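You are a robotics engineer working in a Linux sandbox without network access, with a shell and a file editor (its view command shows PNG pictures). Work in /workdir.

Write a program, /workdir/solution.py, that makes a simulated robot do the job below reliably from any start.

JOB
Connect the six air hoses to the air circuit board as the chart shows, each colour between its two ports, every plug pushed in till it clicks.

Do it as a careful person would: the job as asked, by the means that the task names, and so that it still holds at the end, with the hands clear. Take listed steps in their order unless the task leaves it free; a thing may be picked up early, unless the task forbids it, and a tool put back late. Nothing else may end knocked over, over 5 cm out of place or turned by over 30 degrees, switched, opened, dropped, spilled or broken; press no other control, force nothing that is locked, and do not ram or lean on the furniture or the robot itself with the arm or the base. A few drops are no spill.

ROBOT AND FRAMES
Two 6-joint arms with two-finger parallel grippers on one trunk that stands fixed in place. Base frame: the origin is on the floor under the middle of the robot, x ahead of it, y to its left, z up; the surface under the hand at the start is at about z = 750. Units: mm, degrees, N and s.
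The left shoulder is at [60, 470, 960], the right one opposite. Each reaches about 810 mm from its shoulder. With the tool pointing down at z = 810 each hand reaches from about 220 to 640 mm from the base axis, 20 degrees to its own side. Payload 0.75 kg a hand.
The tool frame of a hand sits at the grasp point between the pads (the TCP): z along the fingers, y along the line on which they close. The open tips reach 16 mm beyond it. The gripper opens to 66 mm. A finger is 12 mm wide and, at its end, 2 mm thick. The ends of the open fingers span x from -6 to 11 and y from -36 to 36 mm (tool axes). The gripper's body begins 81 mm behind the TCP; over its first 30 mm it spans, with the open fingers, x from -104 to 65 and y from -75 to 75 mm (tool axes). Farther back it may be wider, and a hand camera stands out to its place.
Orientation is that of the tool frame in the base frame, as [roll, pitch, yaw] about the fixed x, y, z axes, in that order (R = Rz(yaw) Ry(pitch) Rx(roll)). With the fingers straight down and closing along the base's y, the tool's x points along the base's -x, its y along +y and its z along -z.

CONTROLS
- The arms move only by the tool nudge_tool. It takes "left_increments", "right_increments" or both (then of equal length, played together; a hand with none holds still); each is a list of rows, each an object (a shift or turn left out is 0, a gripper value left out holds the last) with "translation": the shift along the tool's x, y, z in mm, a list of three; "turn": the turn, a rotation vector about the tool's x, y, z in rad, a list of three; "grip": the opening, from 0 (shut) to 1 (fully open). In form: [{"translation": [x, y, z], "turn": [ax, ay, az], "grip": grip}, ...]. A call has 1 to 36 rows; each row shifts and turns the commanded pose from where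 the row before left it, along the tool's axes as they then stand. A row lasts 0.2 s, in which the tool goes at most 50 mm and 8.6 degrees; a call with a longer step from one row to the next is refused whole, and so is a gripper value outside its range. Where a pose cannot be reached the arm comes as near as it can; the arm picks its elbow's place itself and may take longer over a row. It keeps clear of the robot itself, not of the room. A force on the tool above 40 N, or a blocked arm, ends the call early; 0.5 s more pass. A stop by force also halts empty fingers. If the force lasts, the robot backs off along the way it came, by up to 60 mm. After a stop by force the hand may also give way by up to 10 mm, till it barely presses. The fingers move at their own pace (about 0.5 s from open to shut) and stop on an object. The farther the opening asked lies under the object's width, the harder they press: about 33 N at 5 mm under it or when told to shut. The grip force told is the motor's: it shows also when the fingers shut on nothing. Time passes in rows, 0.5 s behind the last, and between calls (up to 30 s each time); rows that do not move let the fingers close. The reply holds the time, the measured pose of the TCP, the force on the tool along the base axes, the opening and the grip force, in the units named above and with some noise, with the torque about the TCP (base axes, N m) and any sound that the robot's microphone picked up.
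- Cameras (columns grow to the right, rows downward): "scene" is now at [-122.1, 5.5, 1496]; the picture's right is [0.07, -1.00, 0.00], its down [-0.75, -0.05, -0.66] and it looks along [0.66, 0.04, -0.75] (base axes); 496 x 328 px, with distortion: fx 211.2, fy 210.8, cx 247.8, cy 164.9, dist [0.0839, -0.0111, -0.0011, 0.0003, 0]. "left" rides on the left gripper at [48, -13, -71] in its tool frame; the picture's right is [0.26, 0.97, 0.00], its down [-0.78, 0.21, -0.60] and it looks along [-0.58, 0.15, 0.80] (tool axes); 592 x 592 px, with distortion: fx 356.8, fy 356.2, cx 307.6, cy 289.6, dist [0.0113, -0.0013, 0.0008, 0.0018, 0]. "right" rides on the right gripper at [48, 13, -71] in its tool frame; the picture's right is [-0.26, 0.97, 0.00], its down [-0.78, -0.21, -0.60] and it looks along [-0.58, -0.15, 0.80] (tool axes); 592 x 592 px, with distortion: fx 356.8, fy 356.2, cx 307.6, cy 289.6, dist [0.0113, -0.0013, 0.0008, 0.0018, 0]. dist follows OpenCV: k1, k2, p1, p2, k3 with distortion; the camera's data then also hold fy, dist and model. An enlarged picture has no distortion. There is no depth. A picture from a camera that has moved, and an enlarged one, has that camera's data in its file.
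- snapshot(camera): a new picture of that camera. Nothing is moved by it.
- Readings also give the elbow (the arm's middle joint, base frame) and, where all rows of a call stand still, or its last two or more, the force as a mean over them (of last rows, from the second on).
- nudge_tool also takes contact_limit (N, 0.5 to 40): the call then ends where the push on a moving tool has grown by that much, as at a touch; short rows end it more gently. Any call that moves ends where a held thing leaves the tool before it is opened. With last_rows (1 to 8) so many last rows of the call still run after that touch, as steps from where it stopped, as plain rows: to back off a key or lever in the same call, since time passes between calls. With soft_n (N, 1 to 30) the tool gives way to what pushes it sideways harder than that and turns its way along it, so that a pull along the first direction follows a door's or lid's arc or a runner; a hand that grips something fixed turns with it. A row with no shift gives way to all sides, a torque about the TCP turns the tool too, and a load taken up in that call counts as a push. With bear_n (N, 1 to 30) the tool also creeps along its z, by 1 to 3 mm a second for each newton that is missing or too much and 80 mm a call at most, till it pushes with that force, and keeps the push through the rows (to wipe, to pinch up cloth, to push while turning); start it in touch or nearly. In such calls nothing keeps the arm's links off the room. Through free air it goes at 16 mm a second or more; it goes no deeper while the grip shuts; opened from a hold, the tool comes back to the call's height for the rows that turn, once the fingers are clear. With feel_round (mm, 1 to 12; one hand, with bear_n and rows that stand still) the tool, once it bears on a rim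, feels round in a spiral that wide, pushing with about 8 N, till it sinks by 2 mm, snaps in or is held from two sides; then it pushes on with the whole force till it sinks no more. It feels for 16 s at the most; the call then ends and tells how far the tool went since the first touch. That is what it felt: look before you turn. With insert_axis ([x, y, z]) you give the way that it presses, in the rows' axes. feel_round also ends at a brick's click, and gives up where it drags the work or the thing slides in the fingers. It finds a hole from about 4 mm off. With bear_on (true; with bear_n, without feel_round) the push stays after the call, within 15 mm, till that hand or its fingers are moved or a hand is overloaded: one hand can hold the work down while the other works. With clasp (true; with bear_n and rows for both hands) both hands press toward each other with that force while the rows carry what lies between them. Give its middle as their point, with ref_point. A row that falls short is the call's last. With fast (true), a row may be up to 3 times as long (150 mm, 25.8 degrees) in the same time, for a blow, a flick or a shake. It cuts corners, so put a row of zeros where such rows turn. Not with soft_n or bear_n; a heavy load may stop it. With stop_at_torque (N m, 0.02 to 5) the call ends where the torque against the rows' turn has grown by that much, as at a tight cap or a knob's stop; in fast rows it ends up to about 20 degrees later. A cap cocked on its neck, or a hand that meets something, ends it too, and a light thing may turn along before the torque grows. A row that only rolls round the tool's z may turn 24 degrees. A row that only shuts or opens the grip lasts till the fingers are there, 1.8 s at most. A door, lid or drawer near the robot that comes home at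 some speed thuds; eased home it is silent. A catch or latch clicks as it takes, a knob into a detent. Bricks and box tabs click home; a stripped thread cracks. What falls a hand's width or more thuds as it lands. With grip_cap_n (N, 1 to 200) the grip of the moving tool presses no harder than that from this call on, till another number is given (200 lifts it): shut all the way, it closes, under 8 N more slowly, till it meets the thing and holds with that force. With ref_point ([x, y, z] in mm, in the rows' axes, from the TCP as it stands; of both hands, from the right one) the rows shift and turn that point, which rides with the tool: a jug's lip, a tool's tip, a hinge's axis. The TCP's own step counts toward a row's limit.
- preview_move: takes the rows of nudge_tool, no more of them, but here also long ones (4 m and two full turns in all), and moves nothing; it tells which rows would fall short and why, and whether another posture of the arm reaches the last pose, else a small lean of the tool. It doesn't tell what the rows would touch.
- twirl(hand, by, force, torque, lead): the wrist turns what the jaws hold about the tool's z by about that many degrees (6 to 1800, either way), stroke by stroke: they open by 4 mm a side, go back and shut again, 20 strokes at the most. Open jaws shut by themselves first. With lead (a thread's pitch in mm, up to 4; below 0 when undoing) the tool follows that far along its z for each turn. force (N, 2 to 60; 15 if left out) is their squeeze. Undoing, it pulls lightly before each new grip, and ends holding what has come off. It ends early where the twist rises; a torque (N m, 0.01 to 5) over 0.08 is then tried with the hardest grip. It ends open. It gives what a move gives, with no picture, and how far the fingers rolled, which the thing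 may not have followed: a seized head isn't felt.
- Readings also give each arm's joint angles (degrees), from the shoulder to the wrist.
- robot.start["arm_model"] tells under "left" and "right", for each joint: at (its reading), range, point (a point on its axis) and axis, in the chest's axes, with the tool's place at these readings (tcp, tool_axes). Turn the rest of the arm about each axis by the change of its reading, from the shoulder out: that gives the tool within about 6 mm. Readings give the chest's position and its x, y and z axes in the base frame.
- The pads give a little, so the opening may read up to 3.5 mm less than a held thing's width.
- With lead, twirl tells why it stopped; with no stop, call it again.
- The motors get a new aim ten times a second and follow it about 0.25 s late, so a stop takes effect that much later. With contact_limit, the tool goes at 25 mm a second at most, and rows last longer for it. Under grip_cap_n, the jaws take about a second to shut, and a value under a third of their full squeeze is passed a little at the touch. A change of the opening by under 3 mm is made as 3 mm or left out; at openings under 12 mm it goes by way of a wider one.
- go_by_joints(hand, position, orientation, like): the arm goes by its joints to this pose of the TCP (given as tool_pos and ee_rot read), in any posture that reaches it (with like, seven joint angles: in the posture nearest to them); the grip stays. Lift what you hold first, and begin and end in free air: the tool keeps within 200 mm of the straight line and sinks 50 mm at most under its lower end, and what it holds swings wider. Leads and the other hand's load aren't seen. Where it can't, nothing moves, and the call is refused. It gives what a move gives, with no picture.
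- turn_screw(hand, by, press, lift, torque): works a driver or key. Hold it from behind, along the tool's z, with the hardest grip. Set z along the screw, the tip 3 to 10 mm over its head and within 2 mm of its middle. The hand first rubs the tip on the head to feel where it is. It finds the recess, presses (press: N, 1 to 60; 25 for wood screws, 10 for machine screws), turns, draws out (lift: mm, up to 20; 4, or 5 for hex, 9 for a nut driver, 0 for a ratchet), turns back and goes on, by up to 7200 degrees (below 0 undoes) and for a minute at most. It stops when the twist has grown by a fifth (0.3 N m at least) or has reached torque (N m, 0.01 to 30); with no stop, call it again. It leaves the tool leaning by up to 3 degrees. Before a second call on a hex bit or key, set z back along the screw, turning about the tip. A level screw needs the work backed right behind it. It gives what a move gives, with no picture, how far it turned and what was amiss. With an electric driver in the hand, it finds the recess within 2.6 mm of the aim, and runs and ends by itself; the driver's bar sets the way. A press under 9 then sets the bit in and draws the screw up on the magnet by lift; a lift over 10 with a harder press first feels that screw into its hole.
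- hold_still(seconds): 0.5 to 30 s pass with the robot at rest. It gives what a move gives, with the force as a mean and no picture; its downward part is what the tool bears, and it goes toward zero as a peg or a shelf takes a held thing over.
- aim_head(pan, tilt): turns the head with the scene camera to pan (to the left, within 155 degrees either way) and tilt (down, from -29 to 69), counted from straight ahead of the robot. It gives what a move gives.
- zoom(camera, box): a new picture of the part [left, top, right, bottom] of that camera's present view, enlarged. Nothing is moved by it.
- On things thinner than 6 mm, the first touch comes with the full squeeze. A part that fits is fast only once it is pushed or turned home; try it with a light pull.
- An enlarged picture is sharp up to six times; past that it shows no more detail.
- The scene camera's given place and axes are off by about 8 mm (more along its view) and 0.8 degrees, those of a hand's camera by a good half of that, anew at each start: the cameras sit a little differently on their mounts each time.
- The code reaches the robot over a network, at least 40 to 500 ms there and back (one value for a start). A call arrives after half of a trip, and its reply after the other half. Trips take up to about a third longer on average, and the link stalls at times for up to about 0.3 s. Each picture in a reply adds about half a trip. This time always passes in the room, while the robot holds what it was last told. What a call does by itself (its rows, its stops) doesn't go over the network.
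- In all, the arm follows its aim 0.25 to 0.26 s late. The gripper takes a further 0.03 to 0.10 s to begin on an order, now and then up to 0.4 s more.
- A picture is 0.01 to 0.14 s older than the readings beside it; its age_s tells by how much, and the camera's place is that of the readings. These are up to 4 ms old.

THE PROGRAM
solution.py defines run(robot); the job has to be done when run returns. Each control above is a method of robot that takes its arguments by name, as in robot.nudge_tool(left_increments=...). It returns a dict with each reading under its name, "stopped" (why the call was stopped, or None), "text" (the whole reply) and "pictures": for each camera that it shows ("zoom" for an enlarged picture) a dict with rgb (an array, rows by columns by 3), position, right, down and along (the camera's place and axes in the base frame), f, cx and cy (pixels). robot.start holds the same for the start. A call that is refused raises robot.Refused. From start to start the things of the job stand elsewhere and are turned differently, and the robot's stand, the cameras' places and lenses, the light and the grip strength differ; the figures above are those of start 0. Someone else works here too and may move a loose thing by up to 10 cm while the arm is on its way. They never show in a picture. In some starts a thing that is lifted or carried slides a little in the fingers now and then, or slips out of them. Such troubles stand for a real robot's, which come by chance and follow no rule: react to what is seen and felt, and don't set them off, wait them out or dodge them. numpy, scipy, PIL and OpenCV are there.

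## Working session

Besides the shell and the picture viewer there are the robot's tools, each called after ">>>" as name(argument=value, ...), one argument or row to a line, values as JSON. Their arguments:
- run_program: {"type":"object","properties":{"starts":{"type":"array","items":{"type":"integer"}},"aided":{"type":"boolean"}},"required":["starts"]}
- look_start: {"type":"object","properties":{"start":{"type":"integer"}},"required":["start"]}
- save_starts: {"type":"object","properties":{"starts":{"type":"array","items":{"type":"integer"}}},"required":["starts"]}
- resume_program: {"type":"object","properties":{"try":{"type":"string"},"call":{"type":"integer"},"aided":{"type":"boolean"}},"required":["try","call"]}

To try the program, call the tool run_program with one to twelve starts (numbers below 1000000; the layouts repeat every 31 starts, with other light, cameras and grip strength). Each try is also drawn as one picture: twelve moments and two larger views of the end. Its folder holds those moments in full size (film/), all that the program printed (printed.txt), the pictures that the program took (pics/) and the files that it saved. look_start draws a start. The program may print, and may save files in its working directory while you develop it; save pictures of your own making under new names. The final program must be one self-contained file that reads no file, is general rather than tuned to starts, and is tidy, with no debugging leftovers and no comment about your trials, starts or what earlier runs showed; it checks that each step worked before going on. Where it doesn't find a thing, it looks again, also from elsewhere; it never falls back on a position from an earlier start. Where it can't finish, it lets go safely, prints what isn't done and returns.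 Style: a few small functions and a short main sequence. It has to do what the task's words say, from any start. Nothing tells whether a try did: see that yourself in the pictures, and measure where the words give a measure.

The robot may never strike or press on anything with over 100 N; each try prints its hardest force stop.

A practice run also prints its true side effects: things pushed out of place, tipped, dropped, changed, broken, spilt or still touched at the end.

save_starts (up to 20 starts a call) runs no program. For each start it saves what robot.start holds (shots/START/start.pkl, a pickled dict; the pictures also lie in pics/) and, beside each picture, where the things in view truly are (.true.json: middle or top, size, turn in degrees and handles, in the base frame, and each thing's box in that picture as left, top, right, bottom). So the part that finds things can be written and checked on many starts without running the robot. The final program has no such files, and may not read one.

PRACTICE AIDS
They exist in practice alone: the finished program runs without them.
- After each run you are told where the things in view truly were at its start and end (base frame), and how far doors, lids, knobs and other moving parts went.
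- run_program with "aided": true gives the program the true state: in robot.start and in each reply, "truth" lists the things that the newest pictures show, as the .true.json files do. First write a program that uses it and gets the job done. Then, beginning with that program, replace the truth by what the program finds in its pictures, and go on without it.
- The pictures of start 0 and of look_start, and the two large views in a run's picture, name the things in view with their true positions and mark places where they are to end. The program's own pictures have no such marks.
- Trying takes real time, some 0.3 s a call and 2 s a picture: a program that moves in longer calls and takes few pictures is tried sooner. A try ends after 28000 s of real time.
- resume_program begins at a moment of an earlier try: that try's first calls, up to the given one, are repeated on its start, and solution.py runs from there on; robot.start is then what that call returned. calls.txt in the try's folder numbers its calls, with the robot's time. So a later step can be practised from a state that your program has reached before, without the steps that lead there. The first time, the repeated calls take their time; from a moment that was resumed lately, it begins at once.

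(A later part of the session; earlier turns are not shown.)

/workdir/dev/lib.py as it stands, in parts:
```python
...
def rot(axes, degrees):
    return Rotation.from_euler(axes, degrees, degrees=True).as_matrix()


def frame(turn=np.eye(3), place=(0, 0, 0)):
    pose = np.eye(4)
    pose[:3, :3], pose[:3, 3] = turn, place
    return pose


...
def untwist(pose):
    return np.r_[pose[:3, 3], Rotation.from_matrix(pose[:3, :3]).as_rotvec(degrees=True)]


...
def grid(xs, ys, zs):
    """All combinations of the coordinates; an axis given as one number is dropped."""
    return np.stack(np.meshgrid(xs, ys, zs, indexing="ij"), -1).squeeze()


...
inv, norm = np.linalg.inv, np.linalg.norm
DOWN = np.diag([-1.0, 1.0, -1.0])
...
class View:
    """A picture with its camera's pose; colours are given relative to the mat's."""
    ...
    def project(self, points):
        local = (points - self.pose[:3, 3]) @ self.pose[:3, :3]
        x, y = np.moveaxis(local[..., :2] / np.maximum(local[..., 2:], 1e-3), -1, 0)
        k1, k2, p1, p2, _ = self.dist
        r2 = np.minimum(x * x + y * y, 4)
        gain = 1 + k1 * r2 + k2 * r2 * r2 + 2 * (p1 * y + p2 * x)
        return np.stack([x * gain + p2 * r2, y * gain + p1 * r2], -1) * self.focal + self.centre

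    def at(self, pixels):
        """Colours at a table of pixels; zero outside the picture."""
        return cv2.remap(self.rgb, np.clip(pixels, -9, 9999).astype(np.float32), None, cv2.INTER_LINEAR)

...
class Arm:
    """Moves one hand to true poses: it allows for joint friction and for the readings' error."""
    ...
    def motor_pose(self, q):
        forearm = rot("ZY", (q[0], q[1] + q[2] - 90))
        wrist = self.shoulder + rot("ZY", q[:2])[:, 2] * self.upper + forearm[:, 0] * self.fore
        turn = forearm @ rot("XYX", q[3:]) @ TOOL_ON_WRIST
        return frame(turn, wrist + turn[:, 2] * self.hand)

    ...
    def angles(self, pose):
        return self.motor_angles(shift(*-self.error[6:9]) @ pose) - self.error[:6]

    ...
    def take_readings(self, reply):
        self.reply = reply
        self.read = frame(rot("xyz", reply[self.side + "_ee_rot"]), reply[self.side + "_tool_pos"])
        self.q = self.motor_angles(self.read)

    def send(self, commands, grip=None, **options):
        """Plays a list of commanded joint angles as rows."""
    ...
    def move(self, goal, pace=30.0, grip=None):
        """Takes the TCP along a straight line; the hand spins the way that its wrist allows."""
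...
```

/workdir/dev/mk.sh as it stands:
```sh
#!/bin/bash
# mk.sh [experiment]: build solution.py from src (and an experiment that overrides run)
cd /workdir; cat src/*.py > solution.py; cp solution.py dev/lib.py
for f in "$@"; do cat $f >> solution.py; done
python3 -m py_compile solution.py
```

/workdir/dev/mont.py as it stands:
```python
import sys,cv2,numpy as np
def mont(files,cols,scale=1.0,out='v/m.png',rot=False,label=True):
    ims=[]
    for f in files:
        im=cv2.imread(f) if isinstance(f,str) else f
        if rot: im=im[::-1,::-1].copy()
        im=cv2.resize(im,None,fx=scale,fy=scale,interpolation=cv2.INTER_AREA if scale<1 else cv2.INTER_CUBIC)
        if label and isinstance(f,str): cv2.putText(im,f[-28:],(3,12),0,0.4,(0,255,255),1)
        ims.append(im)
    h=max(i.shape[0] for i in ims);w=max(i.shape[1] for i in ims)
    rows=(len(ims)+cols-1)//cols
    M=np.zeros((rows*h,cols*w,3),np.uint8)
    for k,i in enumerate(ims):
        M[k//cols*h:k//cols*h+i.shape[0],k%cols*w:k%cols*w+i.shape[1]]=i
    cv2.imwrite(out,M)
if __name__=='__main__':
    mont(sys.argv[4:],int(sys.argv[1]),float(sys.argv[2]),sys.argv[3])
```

```bash
cd /workdir && python3 - <<'E'
import pickle,numpy as np
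np.set_printoptions(precision=2,suppress=True,linewidth=200,sign=' ',floatmode='fixed')
q,log=pickle.load(open('runs/010_start0/log.pkl','rb'));print(q)
for t,c,m,j,F,tt in log:
    if t!='x':print(t,c-m,np.round(F).astype(int))
E
```

```text
[-39.85  41.62  82.96  16.90  31.05 -54.71]
A [-0.51 -1.82  0.01  0.67 -0.86 -1.02] [ 1  0 -6]
A [ 0.10 -0.04  1.73  0.95 -0.54 -0.37] [ 0 -1  4]
A [ 0.05 -0.15  1.72  1.05 -0.73 -0.62] [ 1 -2  3]
A [ 0.06 -0.18  1.69  0.91 -0.76 -0.48] [ 1 -1  3]
A [ 0.04 -0.19  1.60  0.88 -0.65 -0.46] [ 1 -2  3]
A [-0.00 -0.21  1.59  1.05 -0.68 -0.61] [ 0 -1  3]
B [ 0.08 -0.15  1.13  0.82 -0.60 -0.45] [ 3 -4  2]
B [ 0.06 -0.09  0.86  0.78 -0.24 -0.33] [ 4 -3  3]
B [ 0.10 -0.02  0.71  0.57 -0.21 -0.23] [ 2 -2  2]
B [ 0.13  0.01  0.50  0.46 -0.14 -0.18] [ 4 -2  3]
B [ 0.11  0.02  0.34  0.60  0.12 -0.21] [ 3 -3  3]
B [ 0.16  0.03  0.38  0.21 -0.15  0.04] [-1  2  1]
B [ 0.21  0.06  0.42  0.25 -0.08  0.10] [-3  3  2]
B [ 0.20  0.10  0.51  0.51 -0.09 -0.07] [ 0  0  3]
B [ 0.26  0.18  0.43  0.05  0.03  0.31] [-2  1  3]
B [ 0.34  0.20  0.36  0.00  0.01  0.43] [ 1 -2  2]
B [ 0.31 -0.00  0.38  0.43 -0.40 -0.04] [-8  6  1]
B [ 0.22  0.01  0.48  0.51 -0.35 -0.05] [-1  0  2]
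B [ 0.22  0.01  0.58  0.56 -0.17 -0.06] [ 2 -2  2]
B [ 0.24  0.08  0.55  0.47 -0.01 -0.11] [-2  1  2]
B [ 0.24  0.12  0.61  0.52 -0.12 -0.00] [-1  0  3]
C [ 0.55  0.85  0.39  0.36 -0.18  0.31] [ 2 -1  3]
C [ 0.26  0.42  0.58  0.75 -0.15 -0.09] [-1  2  2]
C [ 0.19  0.36  0.80  0.78  0.09  0.02] [ 2 -1  2]
C [-0.02  0.00  1.27  1.31 -0.09 -0.59] [ 2 -2  3]
C [ 0.23 -0.03  1.32  0.97 -0.11 -0.10] [ 2 -1  2]
C [ 0.00  0.53  0.61  1.27  0.19 -0.63] [ 2 -1  3]
D [ 0.00  0.06  1.53  0.90 -0.35 -0.51] [ 1 -2  3]
D [ 0.18  0.26  0.55  0.51  0.34  0.29] [ 2 -2  2]
D [ 0.01  0.09  1.97  1.37 -0.78 -0.95] [ 2 -1  3]
D [ 0.12  0.55  0.94  0.92 -0.33 -0.39] [ 2 -1  3]
D [ 0.72  0.89  0.41  0.45 -0.27  0.49] [ 2 -2  3]
D [ 0.22  0.16  0.61  0.70  0.43 -0.09] [ 1 -2  3]
D [ 0.40 -0.08  1.43  0.56 -0.18  0.09] [ 1 -2  2]
D [ 0.35 -0.04  0.50  0.39  0.39  0.09] [-1 -1  2]
E [ 0.30  0.25  0.75  0.49 -0.22 -0.03] [ 1 -1  3]
E [ 0.32  0.18  0.90  0.74 -0.35  0.16] [ 2 -2  2]
E [ 0.34  0.04  1.08  0.49 -0.51  0.09] [-2  1  2]
E [ 0.18  0.28  0.65  0.62 -0.10 -0.33] [-2  0  2]
E [ 0.37  0.30  0.67  0.39 -0.26  0.03] [-1  0  3]
E [ 0.20  0.31  0.70  0.49 -0.12 -0.23] [ 1 -2  2]
F [ 0.01 -1.86 -0.19  0.19 -0.55  0.01] [ 0  2 -5]
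F [-0.18 -2.00 -0.02  0.78 -0.41 -0.74] [-1  1 -6]
F [-0.10 -2.05  0.00  0.68 -0.56 -0.48] [ 1  0 -5]
F [-0.18 -1.94 -0.02  0.76 -0.59 -0.44] [-1  1 -4]
F [ 0.01 -2.00 -0.18  0.20 -0.40 -0.07] [ 0  0 -5]
F [-0.08 -2.17 -0.08  0.42 -0.31 -0.22] [-1  1 -5]
G [ 0.19  0.35  1.26  1.07 -0.52 -0.45] [ 1 -1  3]
G [ 0.10 -1.25  1.20  0.89 -0.75 -0.59] [ 4 -4 -2]
G [ 0.05  0.25  0.70  0.82 -0.37 -0.57] [ 3 -1  2]
G [ 0.04 -1.23  0.57  0.81 -0.09 -0.68] [ 7 -7 -2]
G [-0.03  0.28  0.47  0.82  0.20 -0.67] [ 2 -3  3]
G [ 0.02 -1.24  0.50  1.02 -0.34 -0.79] [-1  1 -2]
G [-0.03  0.27  0.42  0.95 -0.09 -0.61] [ 3 -2  4]
G [ 0.00 -1.21  0.39  0.39 -0.44 -0.02] [ 3 -2 -4]
G [ 0.04  0.31  0.32  0.42 -0.27 -0.28] [-1  1  2]
```

```bash
cd /workdir && cat > dev/an4.py <<'E'
from lib import *
import pickle
np.set_printoptions(precision=2,suppress=True,linewidth=200,sign=' ',floatmode='fixed')
class R: pass
r=R();r.start=pickle.load(open('shots/0/start.pkl','rb'));a=Arm(r,'left')
q,log=pickle.load(open('runs/010_start0/log.pkl','rb'));print(q)
t0=0
for t,c,m,j,F,tt in log:
    C,M=a.motor_pose(c),a.motor_pose(m)
    if t!='x':print(t,(M-C)[:3,3],untwist(M@inv(C))[3:],np.array(j)[[0,1,2,3,4,5,6]].round(1),round(tt-t0,1))
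    t0=tt
E
python3 dev/an4.py; head -20 runs/010_start0/calls.txt | cut -c1-300
```

```text
[-39.85  41.62  82.96  16.90  31.05 -54.71]
A [ -0.12   6.56 -20.04] [ 1.96  1.94  0.16] [ 43.30  28.20   0.00  90.20 -12.10  27.90  57.60] 7.8
A [ 5.10 -7.00  8.60] [-1.13 -0.51  0.23] [ 39.90  30.40   0.00  92.40 -15.80  31.60  54.20] 1.1
A [ 4.70 -6.10  7.20] [-0.88 -0.28  0.16] [ 39.90  30.60   0.00  92.50 -15.90  31.80  54.10] 0.8
A [ 4.60 -5.80  6.80] [-0.79 -0.27  0.20] [ 39.90  30.60   0.00  92.50 -15.90  31.80  54.10] 0.8
A [ 4.50 -5.50  6.30] [-0.79 -0.27  0.20] [ 39.90  30.60   0.00  92.60 -15.90  31.80  54.10] 0.8
A [ 4.40 -5.30  6.00] [-0.80 -0.17  0.20] [ 39.90  30.60   0.00  92.60 -15.90  31.80  54.10] 0.9
B [ 2.36 -4.13  4.00] [-0.52 -0.01  0.12] [ 39.90  30.60   0.00  93.10 -16.10  31.70  54.10] 0.8
B [ 2.02 -3.95  3.50] [-0.67 -0.08  0.13] [ 39.80  30.60   0.00  93.40 -16.10  31.50  54.20] 0.8
B [ 1.59 -3.58  3.40] [-0.55 -0.14  0.07] [ 39.80  30.60   0.00  93.50 -16.30  31.50  54.10] 0.8
B [ 0.75 -3.11  2.59] [-0.44 -0.09  0.00] [ 39.80  30.60   0.00  93.80 -16.50  31.50  54.20] 0.9
B [ 0.42 -3.14  1.99] [-0.60 -0.06  0.02] [ 39.70  30.70   0.00  94.10 -16.60  31.20  54.20] 0.8
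B [ 0.39 -2.57  2.18] [-0.30 -0.10  0.03] [ 39.70  30.70   0.00  94.10 -16.80  31.50  54.30] 0.8
B [ 0.46 -3.40  2.77] [-0.45 -0.18  0.04] [ 39.70  30.70   0.00  94.10 -16.90  31.50  54.30] 0.8
B [ 0.64 -3.93  3.46] [-0.61 -0.16  0.06] [ 39.70  30.70   0.00  94.10 -16.90  31.50  54.30] 0.8
B [ 0.91 -3.96  4.15] [-0.57 -0.42  0.05] [ 39.70  30.70   0.00  94.10 -17.20  31.60  54.40] 0.9
B [ 0.19 -4.29  3.94] [-0.55 -0.38  0.04] [ 39.70  30.70   0.00  94.30 -17.30  31.60  54.50] 0.9
B [-1.23 -3.23  1.42] [-0.19  0.18  0.00] [ 39.60  31.00   0.00  94.30 -16.90  32.00  53.90] 0.8
B [-0.25 -3.16  2.10] [-0.35  0.10  0.11] [ 39.50  31.00   0.00  94.30 -16.80  32.10  53.90] 0.8
B [ 0.54 -4.19  2.98] [-0.58 -0.08  0.09] [ 39.40  31.00   0.00  94.30 -16.80  31.90  53.80] 0.9
B [ 0.82 -4.53  3.56] [-0.64 -0.25 -0.06] [ 39.40  31.00   0.00  94.30 -17.00  31.90  53.80] 0.8
B [ 0.91 -4.66  4.14] [-0.70 -0.22  0.09] [ 39.30  31.10   0.00  94.30 -17.00  31.90  53.80] 1.0
C [-0.80 -6.70  9.90] [-1.03 -0.59 -0.03] [ 40.40  29.50   0.00  93.80 -16.50  31.20  54.90] 1.0
C [ 0.60 -5.20  6.80] [-0.97 -0.29  0.12] [ 40.10  30.00   0.00  93.50 -16.10  31.30  54.60] 1.1
C [ 2.30 -6.10  7.80] [-1.31 -0.52  0.25] [ 40.00  30.10   0.00  93.40 -16.00  30.90  54.60] 1.0
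C [ 4.10 -6.00  6.80] [-1.33 -0.32  0.25] [ 39.80  30.40   0.00  92.90 -15.50  31.20  54.00] 1.0
C [ 3.30 -7.60  6.90] [-1.32 -0.42  0.25] [ 40.00  30.40   0.00  92.80 -15.80  31.20  54.40] 1.1
C [ 2.30 -5.00  8.30] [-1.41 -0.43  0.10] [ 39.90  29.90   0.00  93.50 -15.60  31.00  54.00] 1.0
D [ 5.30 -6.10  8.70] [-1.12 -0.60  0.13] [ 39.80  30.40   0.00  92.60 -15.90  31.40  54.10] 1.3
D [ 1.90 -5.30  5.90] [-1.22 -0.52  0.29] [ 40.00  30.10   0.00  93.60 -16.20  30.70  54.80] 1.2
D [ 5.90 -7.30 10.80] [-1.22 -0.51  0.09] [ 39.90  30.30   0.00  92.20 -15.40  31.80  53.60] 1.3
D [ 2.70 -5.40  9.80] [-1.13 -0.51  0.13] [ 40.00  29.90   0.00  93.20 -15.90  31.40  54.20] 1.2
D [-1.90 -7.90 10.20] [-1.13 -0.50  0.03] [ 40.60  29.50   0.00  93.70 -16.40  31.40  55.10] 1.3
D [ 1.70 -6.20  5.40] [-1.22 -0.51 -0.01] [ 40.10  30.30   0.00  93.50 -16.20  30.70  54.60] 1.3
D [ 3.10 -8.60  7.10] [-1.12 -0.60  0.03] [ 40.30  30.50   0.00  92.70 -16.30  31.30  54.70] 1.4
D [ 0.50 -6.00  2.90] [-0.87 -0.38 -0.14] [ 40.20  30.40   0.00  93.70 -16.50  30.70  54.80] 1.4
E [ 1.10 -5.50  6.20] [-0.78 -0.37 -0.00] [ 40.20  30.20   0.00  93.40 -16.30  31.30  54.60] 2.2
E [ 1.00 -6.10  6.20] [-0.98 -0.19  0.32] [ 40.20  30.20   0.00  93.30 -16.10  31.40  54.70] 2.1
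E [ 1.60 -6.00  5.80] [-0.70 -0.27  0.14] [ 40.20  30.40   0.00  93.10 -16.30  31.60  54.60] 2.0
E [ 1.40 -4.70  6.00] [-0.78 -0.37 -0.10] [ 40.10  30.10   0.00  93.60 -16.30  31.20  54.40] 2.2
E [ 0.50 -5.50  6.20] [-0.69 -0.36 -0.06] [ 40.20  30.10   0.00  93.40 -16.40  31.40  54.50] 2.2
E [ 1.70 -4.90  6.60] [-0.77 -0.47 -0.10] [ 40.10  30.10   0.00  93.50 -16.30  31.20  54.40] 2.2
F [ -5.50   4.60 -19.10] [ 1.60  2.02  0.24] [ 39.90  32.30   0.00  94.40 -16.60  31.60  54.60] 2.2
F [ -4.40   4.50 -19.50] [ 1.41  2.11  0.06] [ 39.70  32.50   0.00  94.10 -16.00  31.60  53.80] 2.2
F [ -5.00   4.40 -20.00] [ 1.49  2.21  0.19] [ 39.70  32.50   0.00  94.20 -16.10  31.60  54.10] 2.3
F [ -4.60   4.90 -19.20] [ 1.40  2.21  0.35] [ 39.70  32.30   0.00  94.30 -16.10  31.60  54.20] 2.2
F [ -5.40   4.40 -20.20] [ 1.60  2.02  0.14] [ 39.90  32.50   0.00  94.30 -16.60  31.60  54.50] 2.2
F [ -4.90   4.40 -21.20] [ 1.50  2.12  0.20] [ 39.80  32.60   0.00  94.20 -16.40  31.40  54.30] 2.3
G [ 2.90 -6.60  9.50] [-1.14 -0.41  0.13] [ 40.10  30.10   0.00  92.90 -15.90  31.60  54.30] 1.1
G [ 0.53 -2.91 -6.05] [ 0.26  0.89  0.04] [ 40.00  30.20   0.00  93.00 -15.90  31.80  54.00] 0.8
G [ 1.60 -3.40  5.60] [-0.62 -0.16 -0.02] [ 39.90  30.20   0.00  93.50 -16.10  31.40  54.20] 0.9
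G [-0.67 -1.61 -8.65] [ 0.26  0.89 -0.16] [ 39.90  30.20   0.00  93.50 -16.10  31.20  54.00] 0.8
G [ 2.10 -3.40  5.30] [-0.87 -0.38 -0.14] [ 39.80  30.20   0.00  93.60 -16.00  30.90  53.90] 0.8
G [-1.67 -0.81 -9.65] [ 0.42  1.20 -0.08] [ 39.80  30.20   0.00  93.70 -15.70  31.40  53.70] 0.8
G [ 1.10 -2.60  4.40] [-0.72 -0.07  0.04] [ 39.80  30.20   0.00  93.70 -16.00  31.20  54.10] 0.9
G [-1.37  0.69 -9.85] [ 0.60  1.12  0.30] [ 39.90  30.20   0.00  93.70 -16.50  31.50  54.70] 0.8
G [ 0.70 -1.70  4.20] [-0.34 -0.13  0.01] [ 39.90  30.20   0.00  93.80 -16.30  31.40  54.30] 0.8
1 3.0 s nudge_tool
2 6.8 s nudge_tool
3 7.8 s nudge_tool
4 8.9 s nudge_tool
5 9.7 s nudge_tool
6 10.5 s nudge_tool
7 11.3 s nudge_tool
8 12.2 s nudge_tool
9 13.0 s nudge_tool
10 13.8 s nudge_tool
11 14.6 s nudge_tool
12 15.5 s nudge_tool
13 16.3 s nudge_tool
14 17.1 s nudge_tool
15 17.9 s nudge_tool
16 18.7 s nudge_tool
17 19.6 s nudge_tool
18 20.5 s nudge_tool
19 21.3 s nudge_tool
20 22.1 s nudge_tool
```

```bash
cd /workdir && cat > dev/e2.py <<'E'

import pickle
np.set_printoptions(precision=2,suppress=True,linewidth=170)
def hand(place,tilt,roll=0,yaw=0):
    return frame(rot('z',yaw)@rot('x',roll)@rot('y',-tilt)@DOWN,place)
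def run(robot):
    a=Arm(robot,'left');b=Arm(robot,'right');b.move(hand((330,-330,1050),0))
    log=[];rng=np.random.default_rng(0)
    g=hand((490,150,860),25,-10);a.move(g);q=a.angles(g)
    def go(tag,*cs):
        a.send(cs);log.append((tag,cs[-1],a.q.copy(),a.reply['left_joint angles'],a.reply['left_force'],a.reply['time_s']))
    for tag,eps,n in (('A',0.002,10),('B',0.03,10),('C',0,10)):
        for k in range(6):go('x',q-4-rng.uniform(0,3,6));go(tag,q,*[q-eps*((j+1)%2) for j in range(n)])
    for k in range(10):go('D',q-0.002,q)
    for k in range(10):go('E',*[q-0.002,q]*5)
    for k in range(6):go('F',q,q)
    for k in range(4):
        a.take_readings(robot.hold_still(seconds=3));log.append(('G',q,a.q.copy(),a.reply['left_joint angles'],a.reply['left_force'],a.reply['time_s']))
    pickle.dump((q,log),open('log.pkl','wb'))
E
dev/mk.sh dev/e2.py
```

```text
(no output)
```

>>> run_program(
  starts=[0],
  aided=true,
)

```text
start 0: the program ran to its end; ended at 145 s after 68 calls; force stops 0; side effects: none; picture: runs/011_start0/film.png
truly, at the start (base frame, mm): green air hose middle [339.0, 123.0, 753.0]; green hose plug middle [293.0, 235.0, 756.0], turned -159.0 degrees; green hose plug middle [384.0, 11.0, 756.0], turned 26.0 degrees; orange air hose middle [302.0, -140.0, 753.0]; orange hose plug middle [318.0, -20.0, 756.0], turned -17.0 degrees; orange hose plug middle [284.0, -260.0, 756.0], turned 176.0 degrees; red air hose middle [299.0, 7.0, 753.0]; red hose plug middle [359.0, 151.0, 756.0], turned -120.0 degrees; red hose plug middle [247.0, -140.0, 756.0], turned 94.0 degrees; black air hose middle [458.0, 238.0, 754.0]; black hose plug middle [410.0, 350.0, 756.0], turned -159.0 degrees; black hose plug middle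 [510.0, 130.0, 756.0], turned -62.0 degrees; blue air hose middle [406.0, 38.0, 753.0]; blue hose plug middle [410.0, 219.0, 756.0], turned 178.0 degrees; blue hose plug middle [403.0, -143.0, 756.0], turned 177.0 degrees; yellow air hose middle [478.0, 117.0, 753.0]
truly, at the end (base frame, mm): green air hose middle [339.0, 123.0, 753.0]; green hose plug middle [293.0, 235.0, 756.0], turned -159.0 degrees; green hose plug middle [384.0, 11.0, 756.0], turned 26.0 degrees; orange air hose middle [302.0, -140.0, 753.0]; orange hose plug middle [318.0, -20.0, 756.0], turned -17.0 degrees; orange hose plug middle [284.0, -260.0, 756.0], turned 176.0 degrees; red air hose middle [299.0, 7.0, 753.0]; red hose plug middle [359.0, 151.0, 756.0], turned -120.0 degrees; red hose plug middle [247.0, -140.0, 756.0], turned 94.0 degrees; black air hose middle [458.0, 238.0, 754.0]; black hose plug middle [410.0, 350.0, 756.0], turned -159.0 degrees; black hose plug middle [510.0, 130.0, 756.0], turned -62.0 degrees; blue air hose middle [406.0, 38.0, 753.0]; blue hose plug middle [410.0, 219.0, 756.0], turned 178.0 degrees; blue hose plug middle [403.0, -143.0, 756.0], turned 177.0 degrees; yellow air hose middle [478.0, 117.0, 753.0]
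```

```bash
cd /workdir && cat > dev/an4.py <<'E'
from lib import *
import pickle,sys
np.set_printoptions(precision=2,suppress=True,linewidth=200,sign=' ',floatmode='fixed')
class R: pass
r=R();r.start=pickle.load(open('shots/0/start.pkl','rb'));a=Arm(r,'left')
q,log=pickle.load(open(f'runs/{sys.argv[1]}/log.pkl','rb'));print(q)
t0=0
for t,c,m,j,F,tt in log:
    C,M=a.motor_pose(c),a.motor_pose(m)
    if t!='x':print(t,c-m,' '.join('%.1f'%x for x in (M-C)[:3,3]),np.round(F).astype(int),round(tt-t0,1))
    t0=tt
E
python3 dev/an4.py 011_start0
```

```text
[-39.85  39.55  82.10  15.62  33.86 -53.19]
A [-0.15  0.48  0.48  1.00 -0.17 -0.62] 1.9 -2.0 6.7 [ 0  0  4] 3.4
A [ 0.05  0.30  0.49  0.47 -0.08 -0.38] 1.5 -2.9 5.4 [ 2 -2  2] 3.2
A [ 0.29  0.30  0.23  0.06 -0.13  0.33] -0.5 -3.1 4.0 [-2  0  3] 3.3
A [ 0.22  0.47  0.09  0.19 -0.01 -0.13] -0.5 -2.7 4.8 [-2  0  2] 3.2
A [ 0.03  0.46  0.45  0.89  0.01 -0.47] 1.2 -3.5 6.6 [ 0 -1  2] 3.2
A [ 0.14  0.47  0.19  0.32 -0.23 -0.30] -0.2 -2.1 5.1 [-2  2  2] 3.2
B [ 0.24  0.41  0.37  0.55 -0.15 -0.34] -0.2 -3.9 5.6 [ 0 -2  4] 3.4
B [ 0.22  0.24  0.72  0.55 -0.54 -0.37] 0.5 -3.9 5.6 [ 1 -1  2] 3.3
B [-0.09  0.43  0.56  0.93 -0.37 -0.87] 1.6 -2.1 6.5 [ 3 -1  4] 3.2
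B [ 0.06  0.49  0.20  0.67  0.04 -0.49] 0.3 -2.7 5.5 [ 1 -1  2] 3.3
B [ 0.12  0.39  0.37  0.89 -0.32 -0.49] -0.4 -3.0 5.0 [-3  1  2] 3.2
B [ 0.15  0.09  0.63  0.58  0.02 -0.17] 1.3 -4.4 4.4 [ 3 -3  3] 3.2
C [-0.02  0.49  0.04  0.60  0.38 -0.32] 0.8 -2.3 5.1 [ 1 -2  2] 3.3
C [-0.08 -0.26  0.88  0.61  0.49 -0.24] 4.1 -4.4 3.2 [ 1  0  3] 3.2
C [ 0.02  0.30  0.78  1.07 -0.08 -0.65] 2.1 -4.5 6.9 [ 1  0  3] 3.2
C [ 0.35  0.44  0.92  0.68 -0.75  0.04] 0.3 -5.5 8.3 [ 0  0  2] 3.2
C [ 0.04  0.18  0.30  1.04  0.26 -0.66] 0.4 -3.6 3.4 [-1  1  4] 3.4
C [ 0.17  0.25  0.96  0.86 -0.49 -0.25] 1.5 -5.0 7.1 [ 1 -2  2] 3.3
D [ 0.17  0.25  0.84  0.78 -0.43 -0.26] 1.2 -4.6 6.5 [ 2 -3  4] 1.0
D [ 0.11  0.27  0.80  0.85 -0.52 -0.34] 1.1 -3.8 6.2 [ 0 -2  3] 1.0
D [ 0.10  0.27  0.72  0.82 -0.44 -0.32] 1.0 -3.6 5.8 [ 0 -2  2] 1.0
D [ 0.10  0.21  0.75  0.70 -0.49 -0.21] 1.1 -3.4 5.4 [ 0 -2  3] 1.1
D [ 0.04  0.20  0.68  0.92 -0.44 -0.51] 0.9 -3.1 4.9 [ 3 -3  4] 1.0
D [ 0.08  0.17  0.61  0.75 -0.44 -0.32] 0.6 -2.9 4.3 [ 2 -2  2] 1.0
D [ 0.06  0.18  0.52  0.74 -0.36 -0.31] 0.5 -2.6 4.0 [ 0  0  1] 1.0
D [ 0.05  0.18  0.44  0.71 -0.27 -0.29] 0.4 -2.4 3.6 [ 3 -3  2] 1.1
D [ 0.06  0.13  0.50  0.74 -0.43 -0.29] 0.2 -2.3 3.3 [ 3 -2  3] 1.0
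D [ 0.09  0.13  0.46  0.71 -0.39 -0.23] -0.0 -2.4 3.1 [ 2 -1  4] 1.0
E [ 0.07  0.11  0.38  0.68 -0.30 -0.20] -0.1 -2.2 2.6 [ 0 -1  2] 2.6
E [ 0.01  0.09  0.34  0.80 -0.33 -0.42] -0.2 -1.6 2.0 [ 1 -2  2] 2.6
E [ 0.01  0.07  0.28  0.77 -0.26 -0.38] -0.3 -1.5 1.6 [-2  2  2] 2.7
E [ 0.06  0.01  0.27  0.61 -0.29 -0.20] -0.5 -1.5 1.1 [ 2 -3  2] 2.6
E [ 0.02  0.01  0.21  0.68 -0.20 -0.37] -0.5 -1.3 0.8 [ 1 -2  2] 2.6
E [-0.02 -0.02  0.25  0.85 -0.26 -0.52] -0.5 -1.2 0.6 [ 0 -1  2] 2.6
E [-0.00 -0.06  0.31  0.74 -0.37 -0.42] -0.4 -1.1 0.5 [-1  1  0] 2.6
E [-0.01 -0.07  0.29  0.73 -0.33 -0.42] -0.4 -1.0 0.3 [-2  1  2] 2.7
E [ 0.01 -0.09  0.30  0.65 -0.35 -0.24] -0.4 -1.0 0.2 [ 0  1  2] 2.6
E [-0.00 -0.12  0.23  0.69 -0.23 -0.36] -0.5 -1.0 -0.3 [-2  2  1] 2.6
F [-0.00 -0.12  0.23  0.69 -0.23 -0.36] -0.5 -1.0 -0.3 [-3  2  1] 1.0
F [-0.00 -0.14  0.27  0.69 -0.25 -0.37] -0.4 -1.1 -0.3 [-2  3  1] 1.0
F [-0.00 -0.14  0.27  0.69 -0.25 -0.37] -0.4 -1.1 -0.3 [-3  2  1] 1.1
F [-0.00 -0.14  0.27  0.69 -0.25 -0.37] -0.4 -1.1 -0.3 [-2  2  2] 1.0
F [-0.01 -0.15  0.30  0.70 -0.26 -0.38] -0.3 -1.1 -0.3 [-2  2  1] 1.0
F [-0.01 -0.16  0.29  0.70 -0.24 -0.38] -0.3 -1.1 -0.4 [ 0 -1  1] 1.0
G [-0.00 -0.19  0.27  0.60 -0.22 -0.20] -0.3 -1.0 -0.7 [-1  1  1] 3.6
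G [-0.01 -0.19  0.25  0.60 -0.20 -0.20] -0.3 -0.9 -0.8 [-1  0  1] 3.7
G [-0.05 -0.22  0.29  0.77 -0.26 -0.36] -0.3 -0.8 -1.0 [-2  0  0] 3.6
G [-0.06 -0.23  0.26  0.76 -0.22 -0.35] -0.3 -0.7 -1.2 [-1  0  1] 3.6
```

```bash
cd /workdir && python3 - <<'E'
import sys; sys.path.insert(0,'dev')
from mont import mont
import cv2,numpy as np
ims=[]
for i in (0,1,2,3):
  for s in ('left','right'):
    im=cv2.imread(f'shots/{i}/pics/000_{s}.png')[::-1,::-1]
    ims.append((255*(im[230:500]/255.)**0.6).astype('u1'))
mont(ims,2,1.3,'v/m.png')
E
```

```text
(no output)
```

View /workdir/v/m.png

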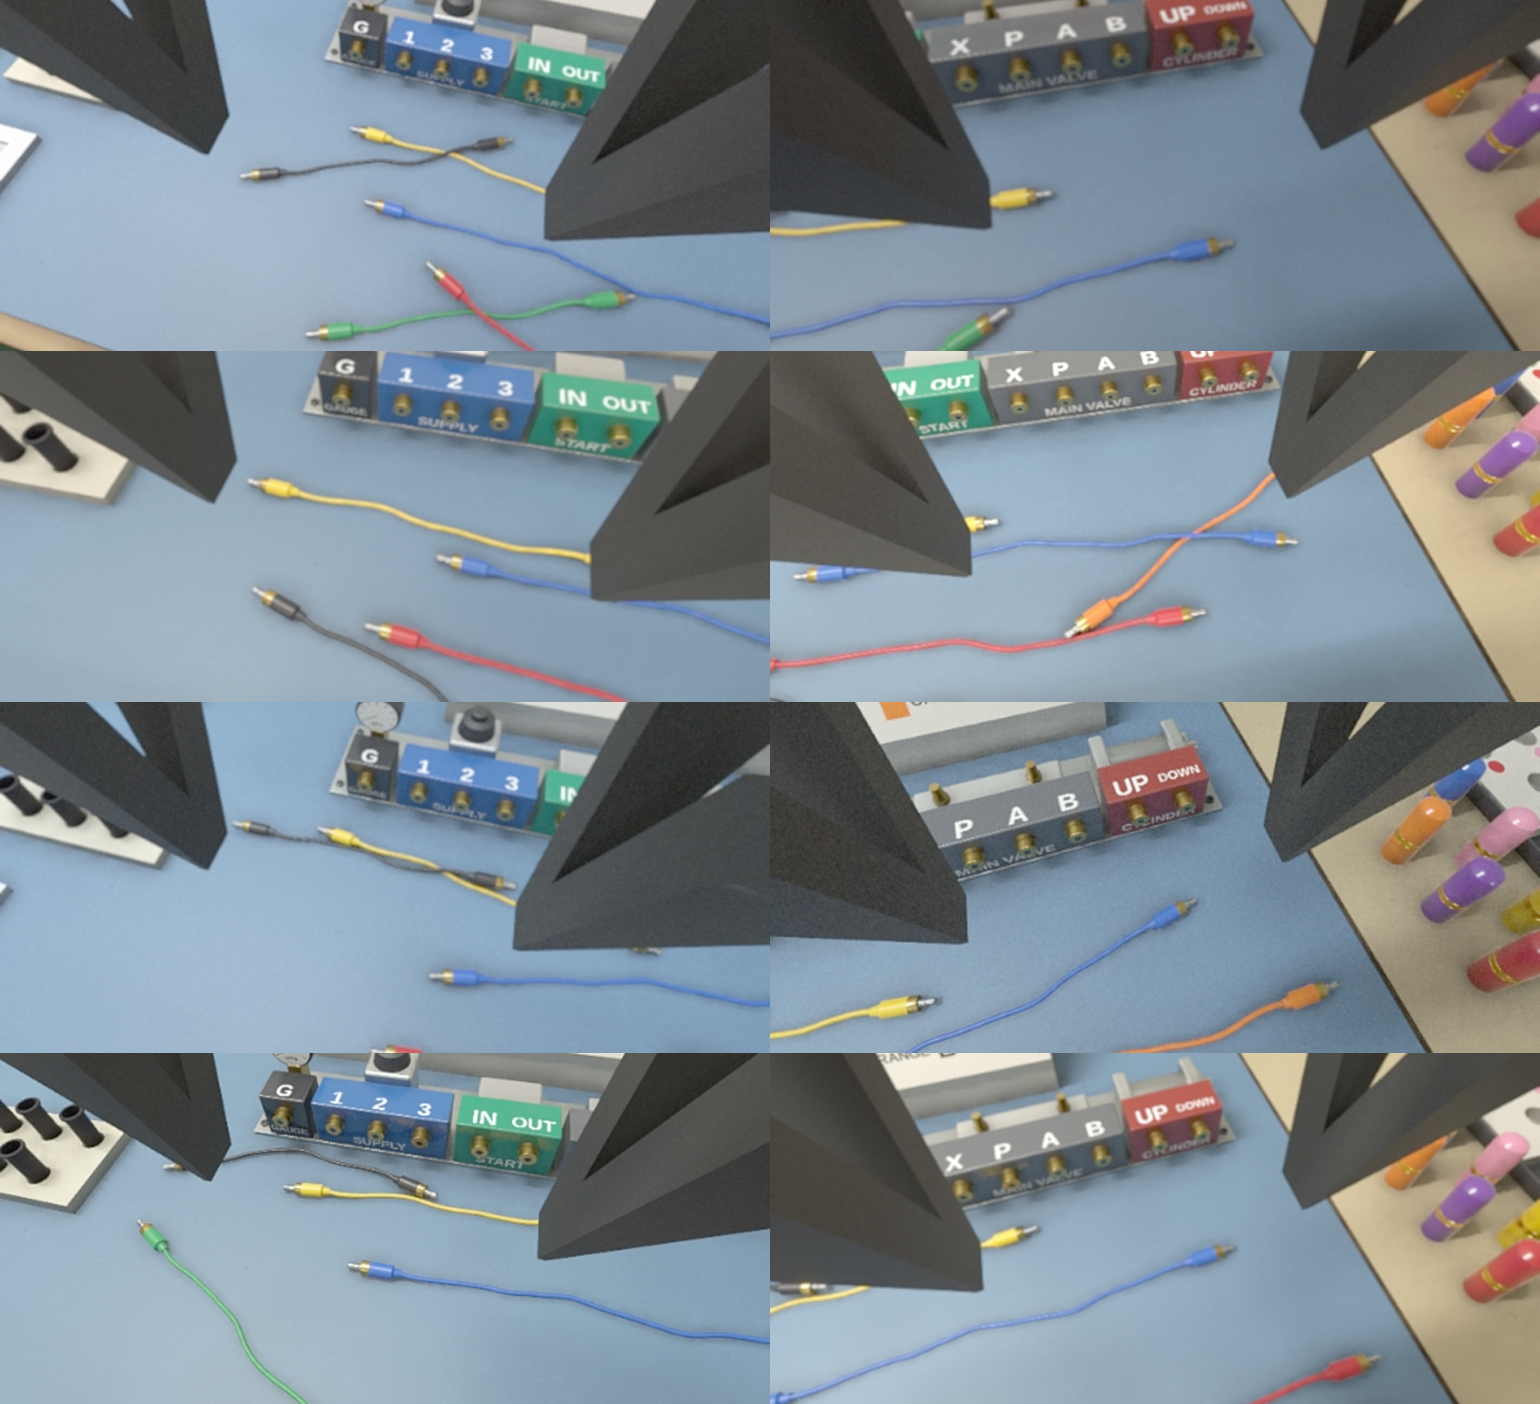

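```bash
cd /workdir && cat > dev/t3.py <<'E'
from lib import *
import pickle
from mont import mont
np.set_printoptions(precision=2,suppress=True,linewidth=170)
class R: pass
ims=[];res={}
def outline(sg): return np.array([(6,33*sg,16),(-6,33*sg,16),(-12,33*sg,-4),(12,42*sg,-4)],float)
for side in ('left','right'):
  for sg in (1,-1):
    acc=[];offs=[]
    for i in range(31):
        d=pickle.load(open(f'shots/{i}/start.pkl','rb'));r=R();r.start=d
        a=Arm(r,side);v=View(d['pictures'][side]);v.pose=a.mount
        px=v.project(outline(sg));c=px[0]
        T=np.ones((51,51),np.float32);cv2.fillPoly(T,[((px-c+25)*16).astype(np.int32)],0,shift=4)
        g=np.stack(np.meshgrid(np.arange(-75,76),np.arange(-75,76)),-1)
        B=np.clip(v.at(c+g)[...,2],0.45,0.75)
        s=cv2.matchTemplate(B,T,cv2.TM_CCOEFF_NORMED);_,sc,_,(x,y)=cv2.minMaxLoc(s)
        o=np.array([x-50,y-50]);offs.append(np.r_[o,sc]);acc.append(v.at(c+o+g/3)[...,2])
    m=np.median(acc,0);im=cv2.cvtColor(np.clip(m*200,0,255).astype('u1'),cv2.COLOR_GRAY2BGR)
    im=cv2.resize(im,None,fx=2,fy=2);cv2.polylines(im,[((px-c)*6+151).astype(np.int32)],True,(0,0,255));ims.append(im)
    offs=np.array(offs);print(side,sg,offs.mean(0),offs.std(0),np.sort(offs[:,2])[:5],abs(offs).max(0))
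mont(ims,4,1,'v/m.png')
E
python3 dev/t3.py
```

```text
left 1 [  7.77 -10.35   0.96] [11.37  9.56  0.05] [0.78 0.84 0.86 0.88 0.91] [42.   30.    0.99]
left -1 [ -0.52 -17.     0.94] [16.38 12.65  0.07] [0.65 0.83 0.83 0.83 0.86] [50.   48.    0.99]
right 1 [ -1.87 -11.84   0.95] [10.68 13.24  0.07] [0.64 0.8  0.81 0.84 0.92] [28.   38.    0.99]
right -1 [-5.   -9.71  0.95] [12.64 10.48  0.04] [0.86 0.87 0.88 0.89 0.9 ] [27.   34.    0.99]
```

View /workdir/v/m.png

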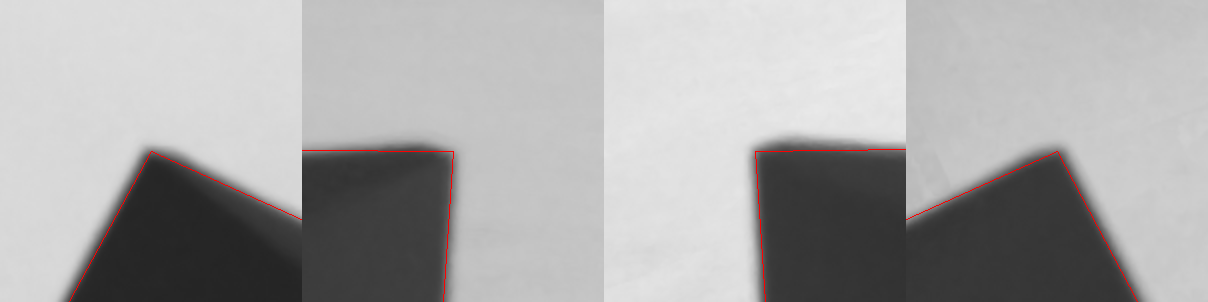

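```bash
cd /workdir && cat > dev/t3.py <<'E'
from lib import *
import pickle
np.set_printoptions(precision=2,suppress=True,linewidth=170)
class R: pass
def corner(v,pts):
    px=v.project(pts);c=px[0]
    T=np.ones((51,51),np.float32);cv2.fillPoly(T,[((px-c+25)*16).astype(np.int32)],0,shift=4)
    g=np.stack(np.meshgrid(np.arange(-75,76),np.arange(-75,76)),-1)
    B=np.clip(v.at(c+g)[...,2],0.45,0.75)
    s=cv2.matchTemplate(B,T,cv2.TM_CCOEFF_NORMED);_,sc,_,(x,y)=cv2.minMaxLoc(s)
    return c+np.array([x-50,y-50]),sc
for side in ('left','right'):
    out=[];M=[]
    for i in range(31):
        d=pickle.load(open(f'shots/{i}/start.pkl','rb'));r=R();r.start=d
        a=Arm(r,side);v=View(d['pictures'][side]);v.pose=a.mount;M.append(a.mount[:3,3])
        cs=[corner(v,np.array([(9,33*sg,16),(-3,33*sg,16),(-9,33*sg,-4),(15,42*sg,-4)],float)) for sg in (1,-1)]
        if min(c[1] for c in cs)<0.88: continue
        f=lambda x:(v.project(np.array([(0,33,0),(0,-33,0)])+x)-np.array([c[0] for c in cs])).ravel()
        s=least_squares(f,[6,0,16]);out.append(np.r_[s.x,abs(s.fun).max()])
        if i in(0,3):print(side,i,out[-1])
    out=np.array(out);print(side,len(out),out.mean(0),out.std(0),np.std(M,0))
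st,board,log,mv=pickle.load(open('runs/009_start0/log.pkl','rb'));r=R();r.start=st
for side,e in(('left',(1.82,1.99,5.93)),('right',(3.02,-0.3,4.48)),('left',(1.14,-2.33,3.3))):print(Arm(r,side).mount[:3,:3]@e)
E
python3 dev/t3.py
```

```text
left 0 [11.63 -3.2  11.55  0.87]
left 3 [ 7.14 -0.9  10.85  0.27]
left 23 [10.77  0.15 14.15  0.6 ] [3.67 3.2  4.68 0.62] [0.34 0.34 0.14]
right 3 [10.87  0.88 15.21  0.07]
right 25 [ 8.76  0.25 16.75  0.44] [3.82 2.38 4.79 0.31] [0.56 0.5  0.49]
[-4.5   3.06  3.58]
[-3.13  2.29  3.78]
[0.2  1.12 4.04]
```

```bash
cd /workdir && cat dev/col.py | head -40; cat > dev/e3.py <<'E'

import pickle
def hand(place,tilt,roll=0,yaw=0):
    return frame(rot('z',yaw)@rot('x',roll)@rot('y',-tilt)@DOWN,place)
def run(robot):
    arms=[Arm(robot,s) for s in('left','right')]
    for a,sg in zip(arms,(1,-1)): a.move(hand((330,400*sg,1100),0))
    robot.aim_head(pan=0,tilt=52)
    r=robot.snapshot(camera='scene');log=[r]
    v=View(r['pictures']['scene'])
    for x in (270,490):
        for y in (320,0,-320):
            px=v.project(grid([x-130,x+130],[y-170,y+170],756).reshape(-1,3))
            box=[*px.min(0).tolist(),*px.max(0).tolist()]
            log.append(robot.zoom(camera='scene',box=box))
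    pickle.dump((robot.start,log),open('log.pkl','wb'))
E
dev/mk.sh dev/e3.py
```

```text
import pickle,cv2,numpy as np,sys; sys.path.insert(0,'dev')
from mont import mont
np.set_printoptions(precision=2,suppress=True,linewidth=170)
def rect(p,x0,x1,y0,y1,z,s):
    R=np.array([p['right'],p['down'],p['along']]).T
    y,x=np.meshgrid(np.arange(y1,y0,-s),np.arange(x1,x0,-s))
    q=(np.stack([x,y,x*0+z],-1)-p['position'])@R
    K=np.array([[p['f'],0,p['cx']],[0,p.get('fy',p['f']),p['cy']],[0,0,1.]])
    uv=cv2.projectPoints(q.reshape(-1,1,3),np.zeros(3),np.zeros(3),K,np.array(p['dist'],float))[0].reshape(x.shape+(2,)).astype(np.float32)
    return cv2.remap(p['rgb'],uv,None,cv2.INTER_LINEAR)
ims=[];H=np.zeros((500,500,3));N=np.zeros((500,500))
for i in range(31):
    d=pickle.load(open(f'shots/{i}/start.pkl','rb'))
    im=rect(d['pictures']['scene'],120,800,-550,600,770,3)[...,::-1].copy()
    for x in range(200,800,100):im[int((800-x)/3),::4]=255
    for y in range(-400,600,200):im[::4,int((600-y)/3)]=255
    cv2.putText(im,str(i),(2,14),0,.5,(0,255,255));ims.append(im)
    out=[]
    for c in ('scene','left','right'):
        p=d['pictures'][c];r=rect(p,230,520,-250,300,752,1).reshape(-1,3).astype(float);r=r[r.sum(1)>130]
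        m=np.median(r,0);out.append(m)
        if c!='scene':
            r=cv2.GaussianBlur(rect(p,200,520,-280,330,752,1),(0,0),.7).reshape(-1,3).astype(float);r=r[r.sum(1)>100]
            l=np.log((r+8)/(m+8));u=((l[:,0]-l[:,1])*125+150).astype(int).clip(0,499);v=((l[:,2]-l[:,1])*125+330).astype(int).clip(0,499)
            np.add.at(H,(v,u),r[:,::-1]);np.add.at(N,(v,u),1)
    print(i,*out)
mont(ims,5,1,'v/m.png')
im=H/np.maximum(N,1)[...,None];im=im/im.max(2,keepdims=True).clip(1)*np.clip(np.log1p(N)/5,0,1)[...,None]*255
im=cv2.resize(im,None,fx=2,fy=2).astype(np.uint8)
for k in np.arange(-3,3,.5):
    a=int((k*125+150)*2);b=int((k*125+330)*2)
    if 0<=a<1000:im[::5,a]=255;cv2.putText(im,str(k),(a,12),0,.4,(255,255,255))
    if 0<=b<1000:im[b,::5]=255;cv2.putText(im,str(k),(0,b),0,.4,(255,255,255))
cv2.imwrite('v/a.png',im)
```

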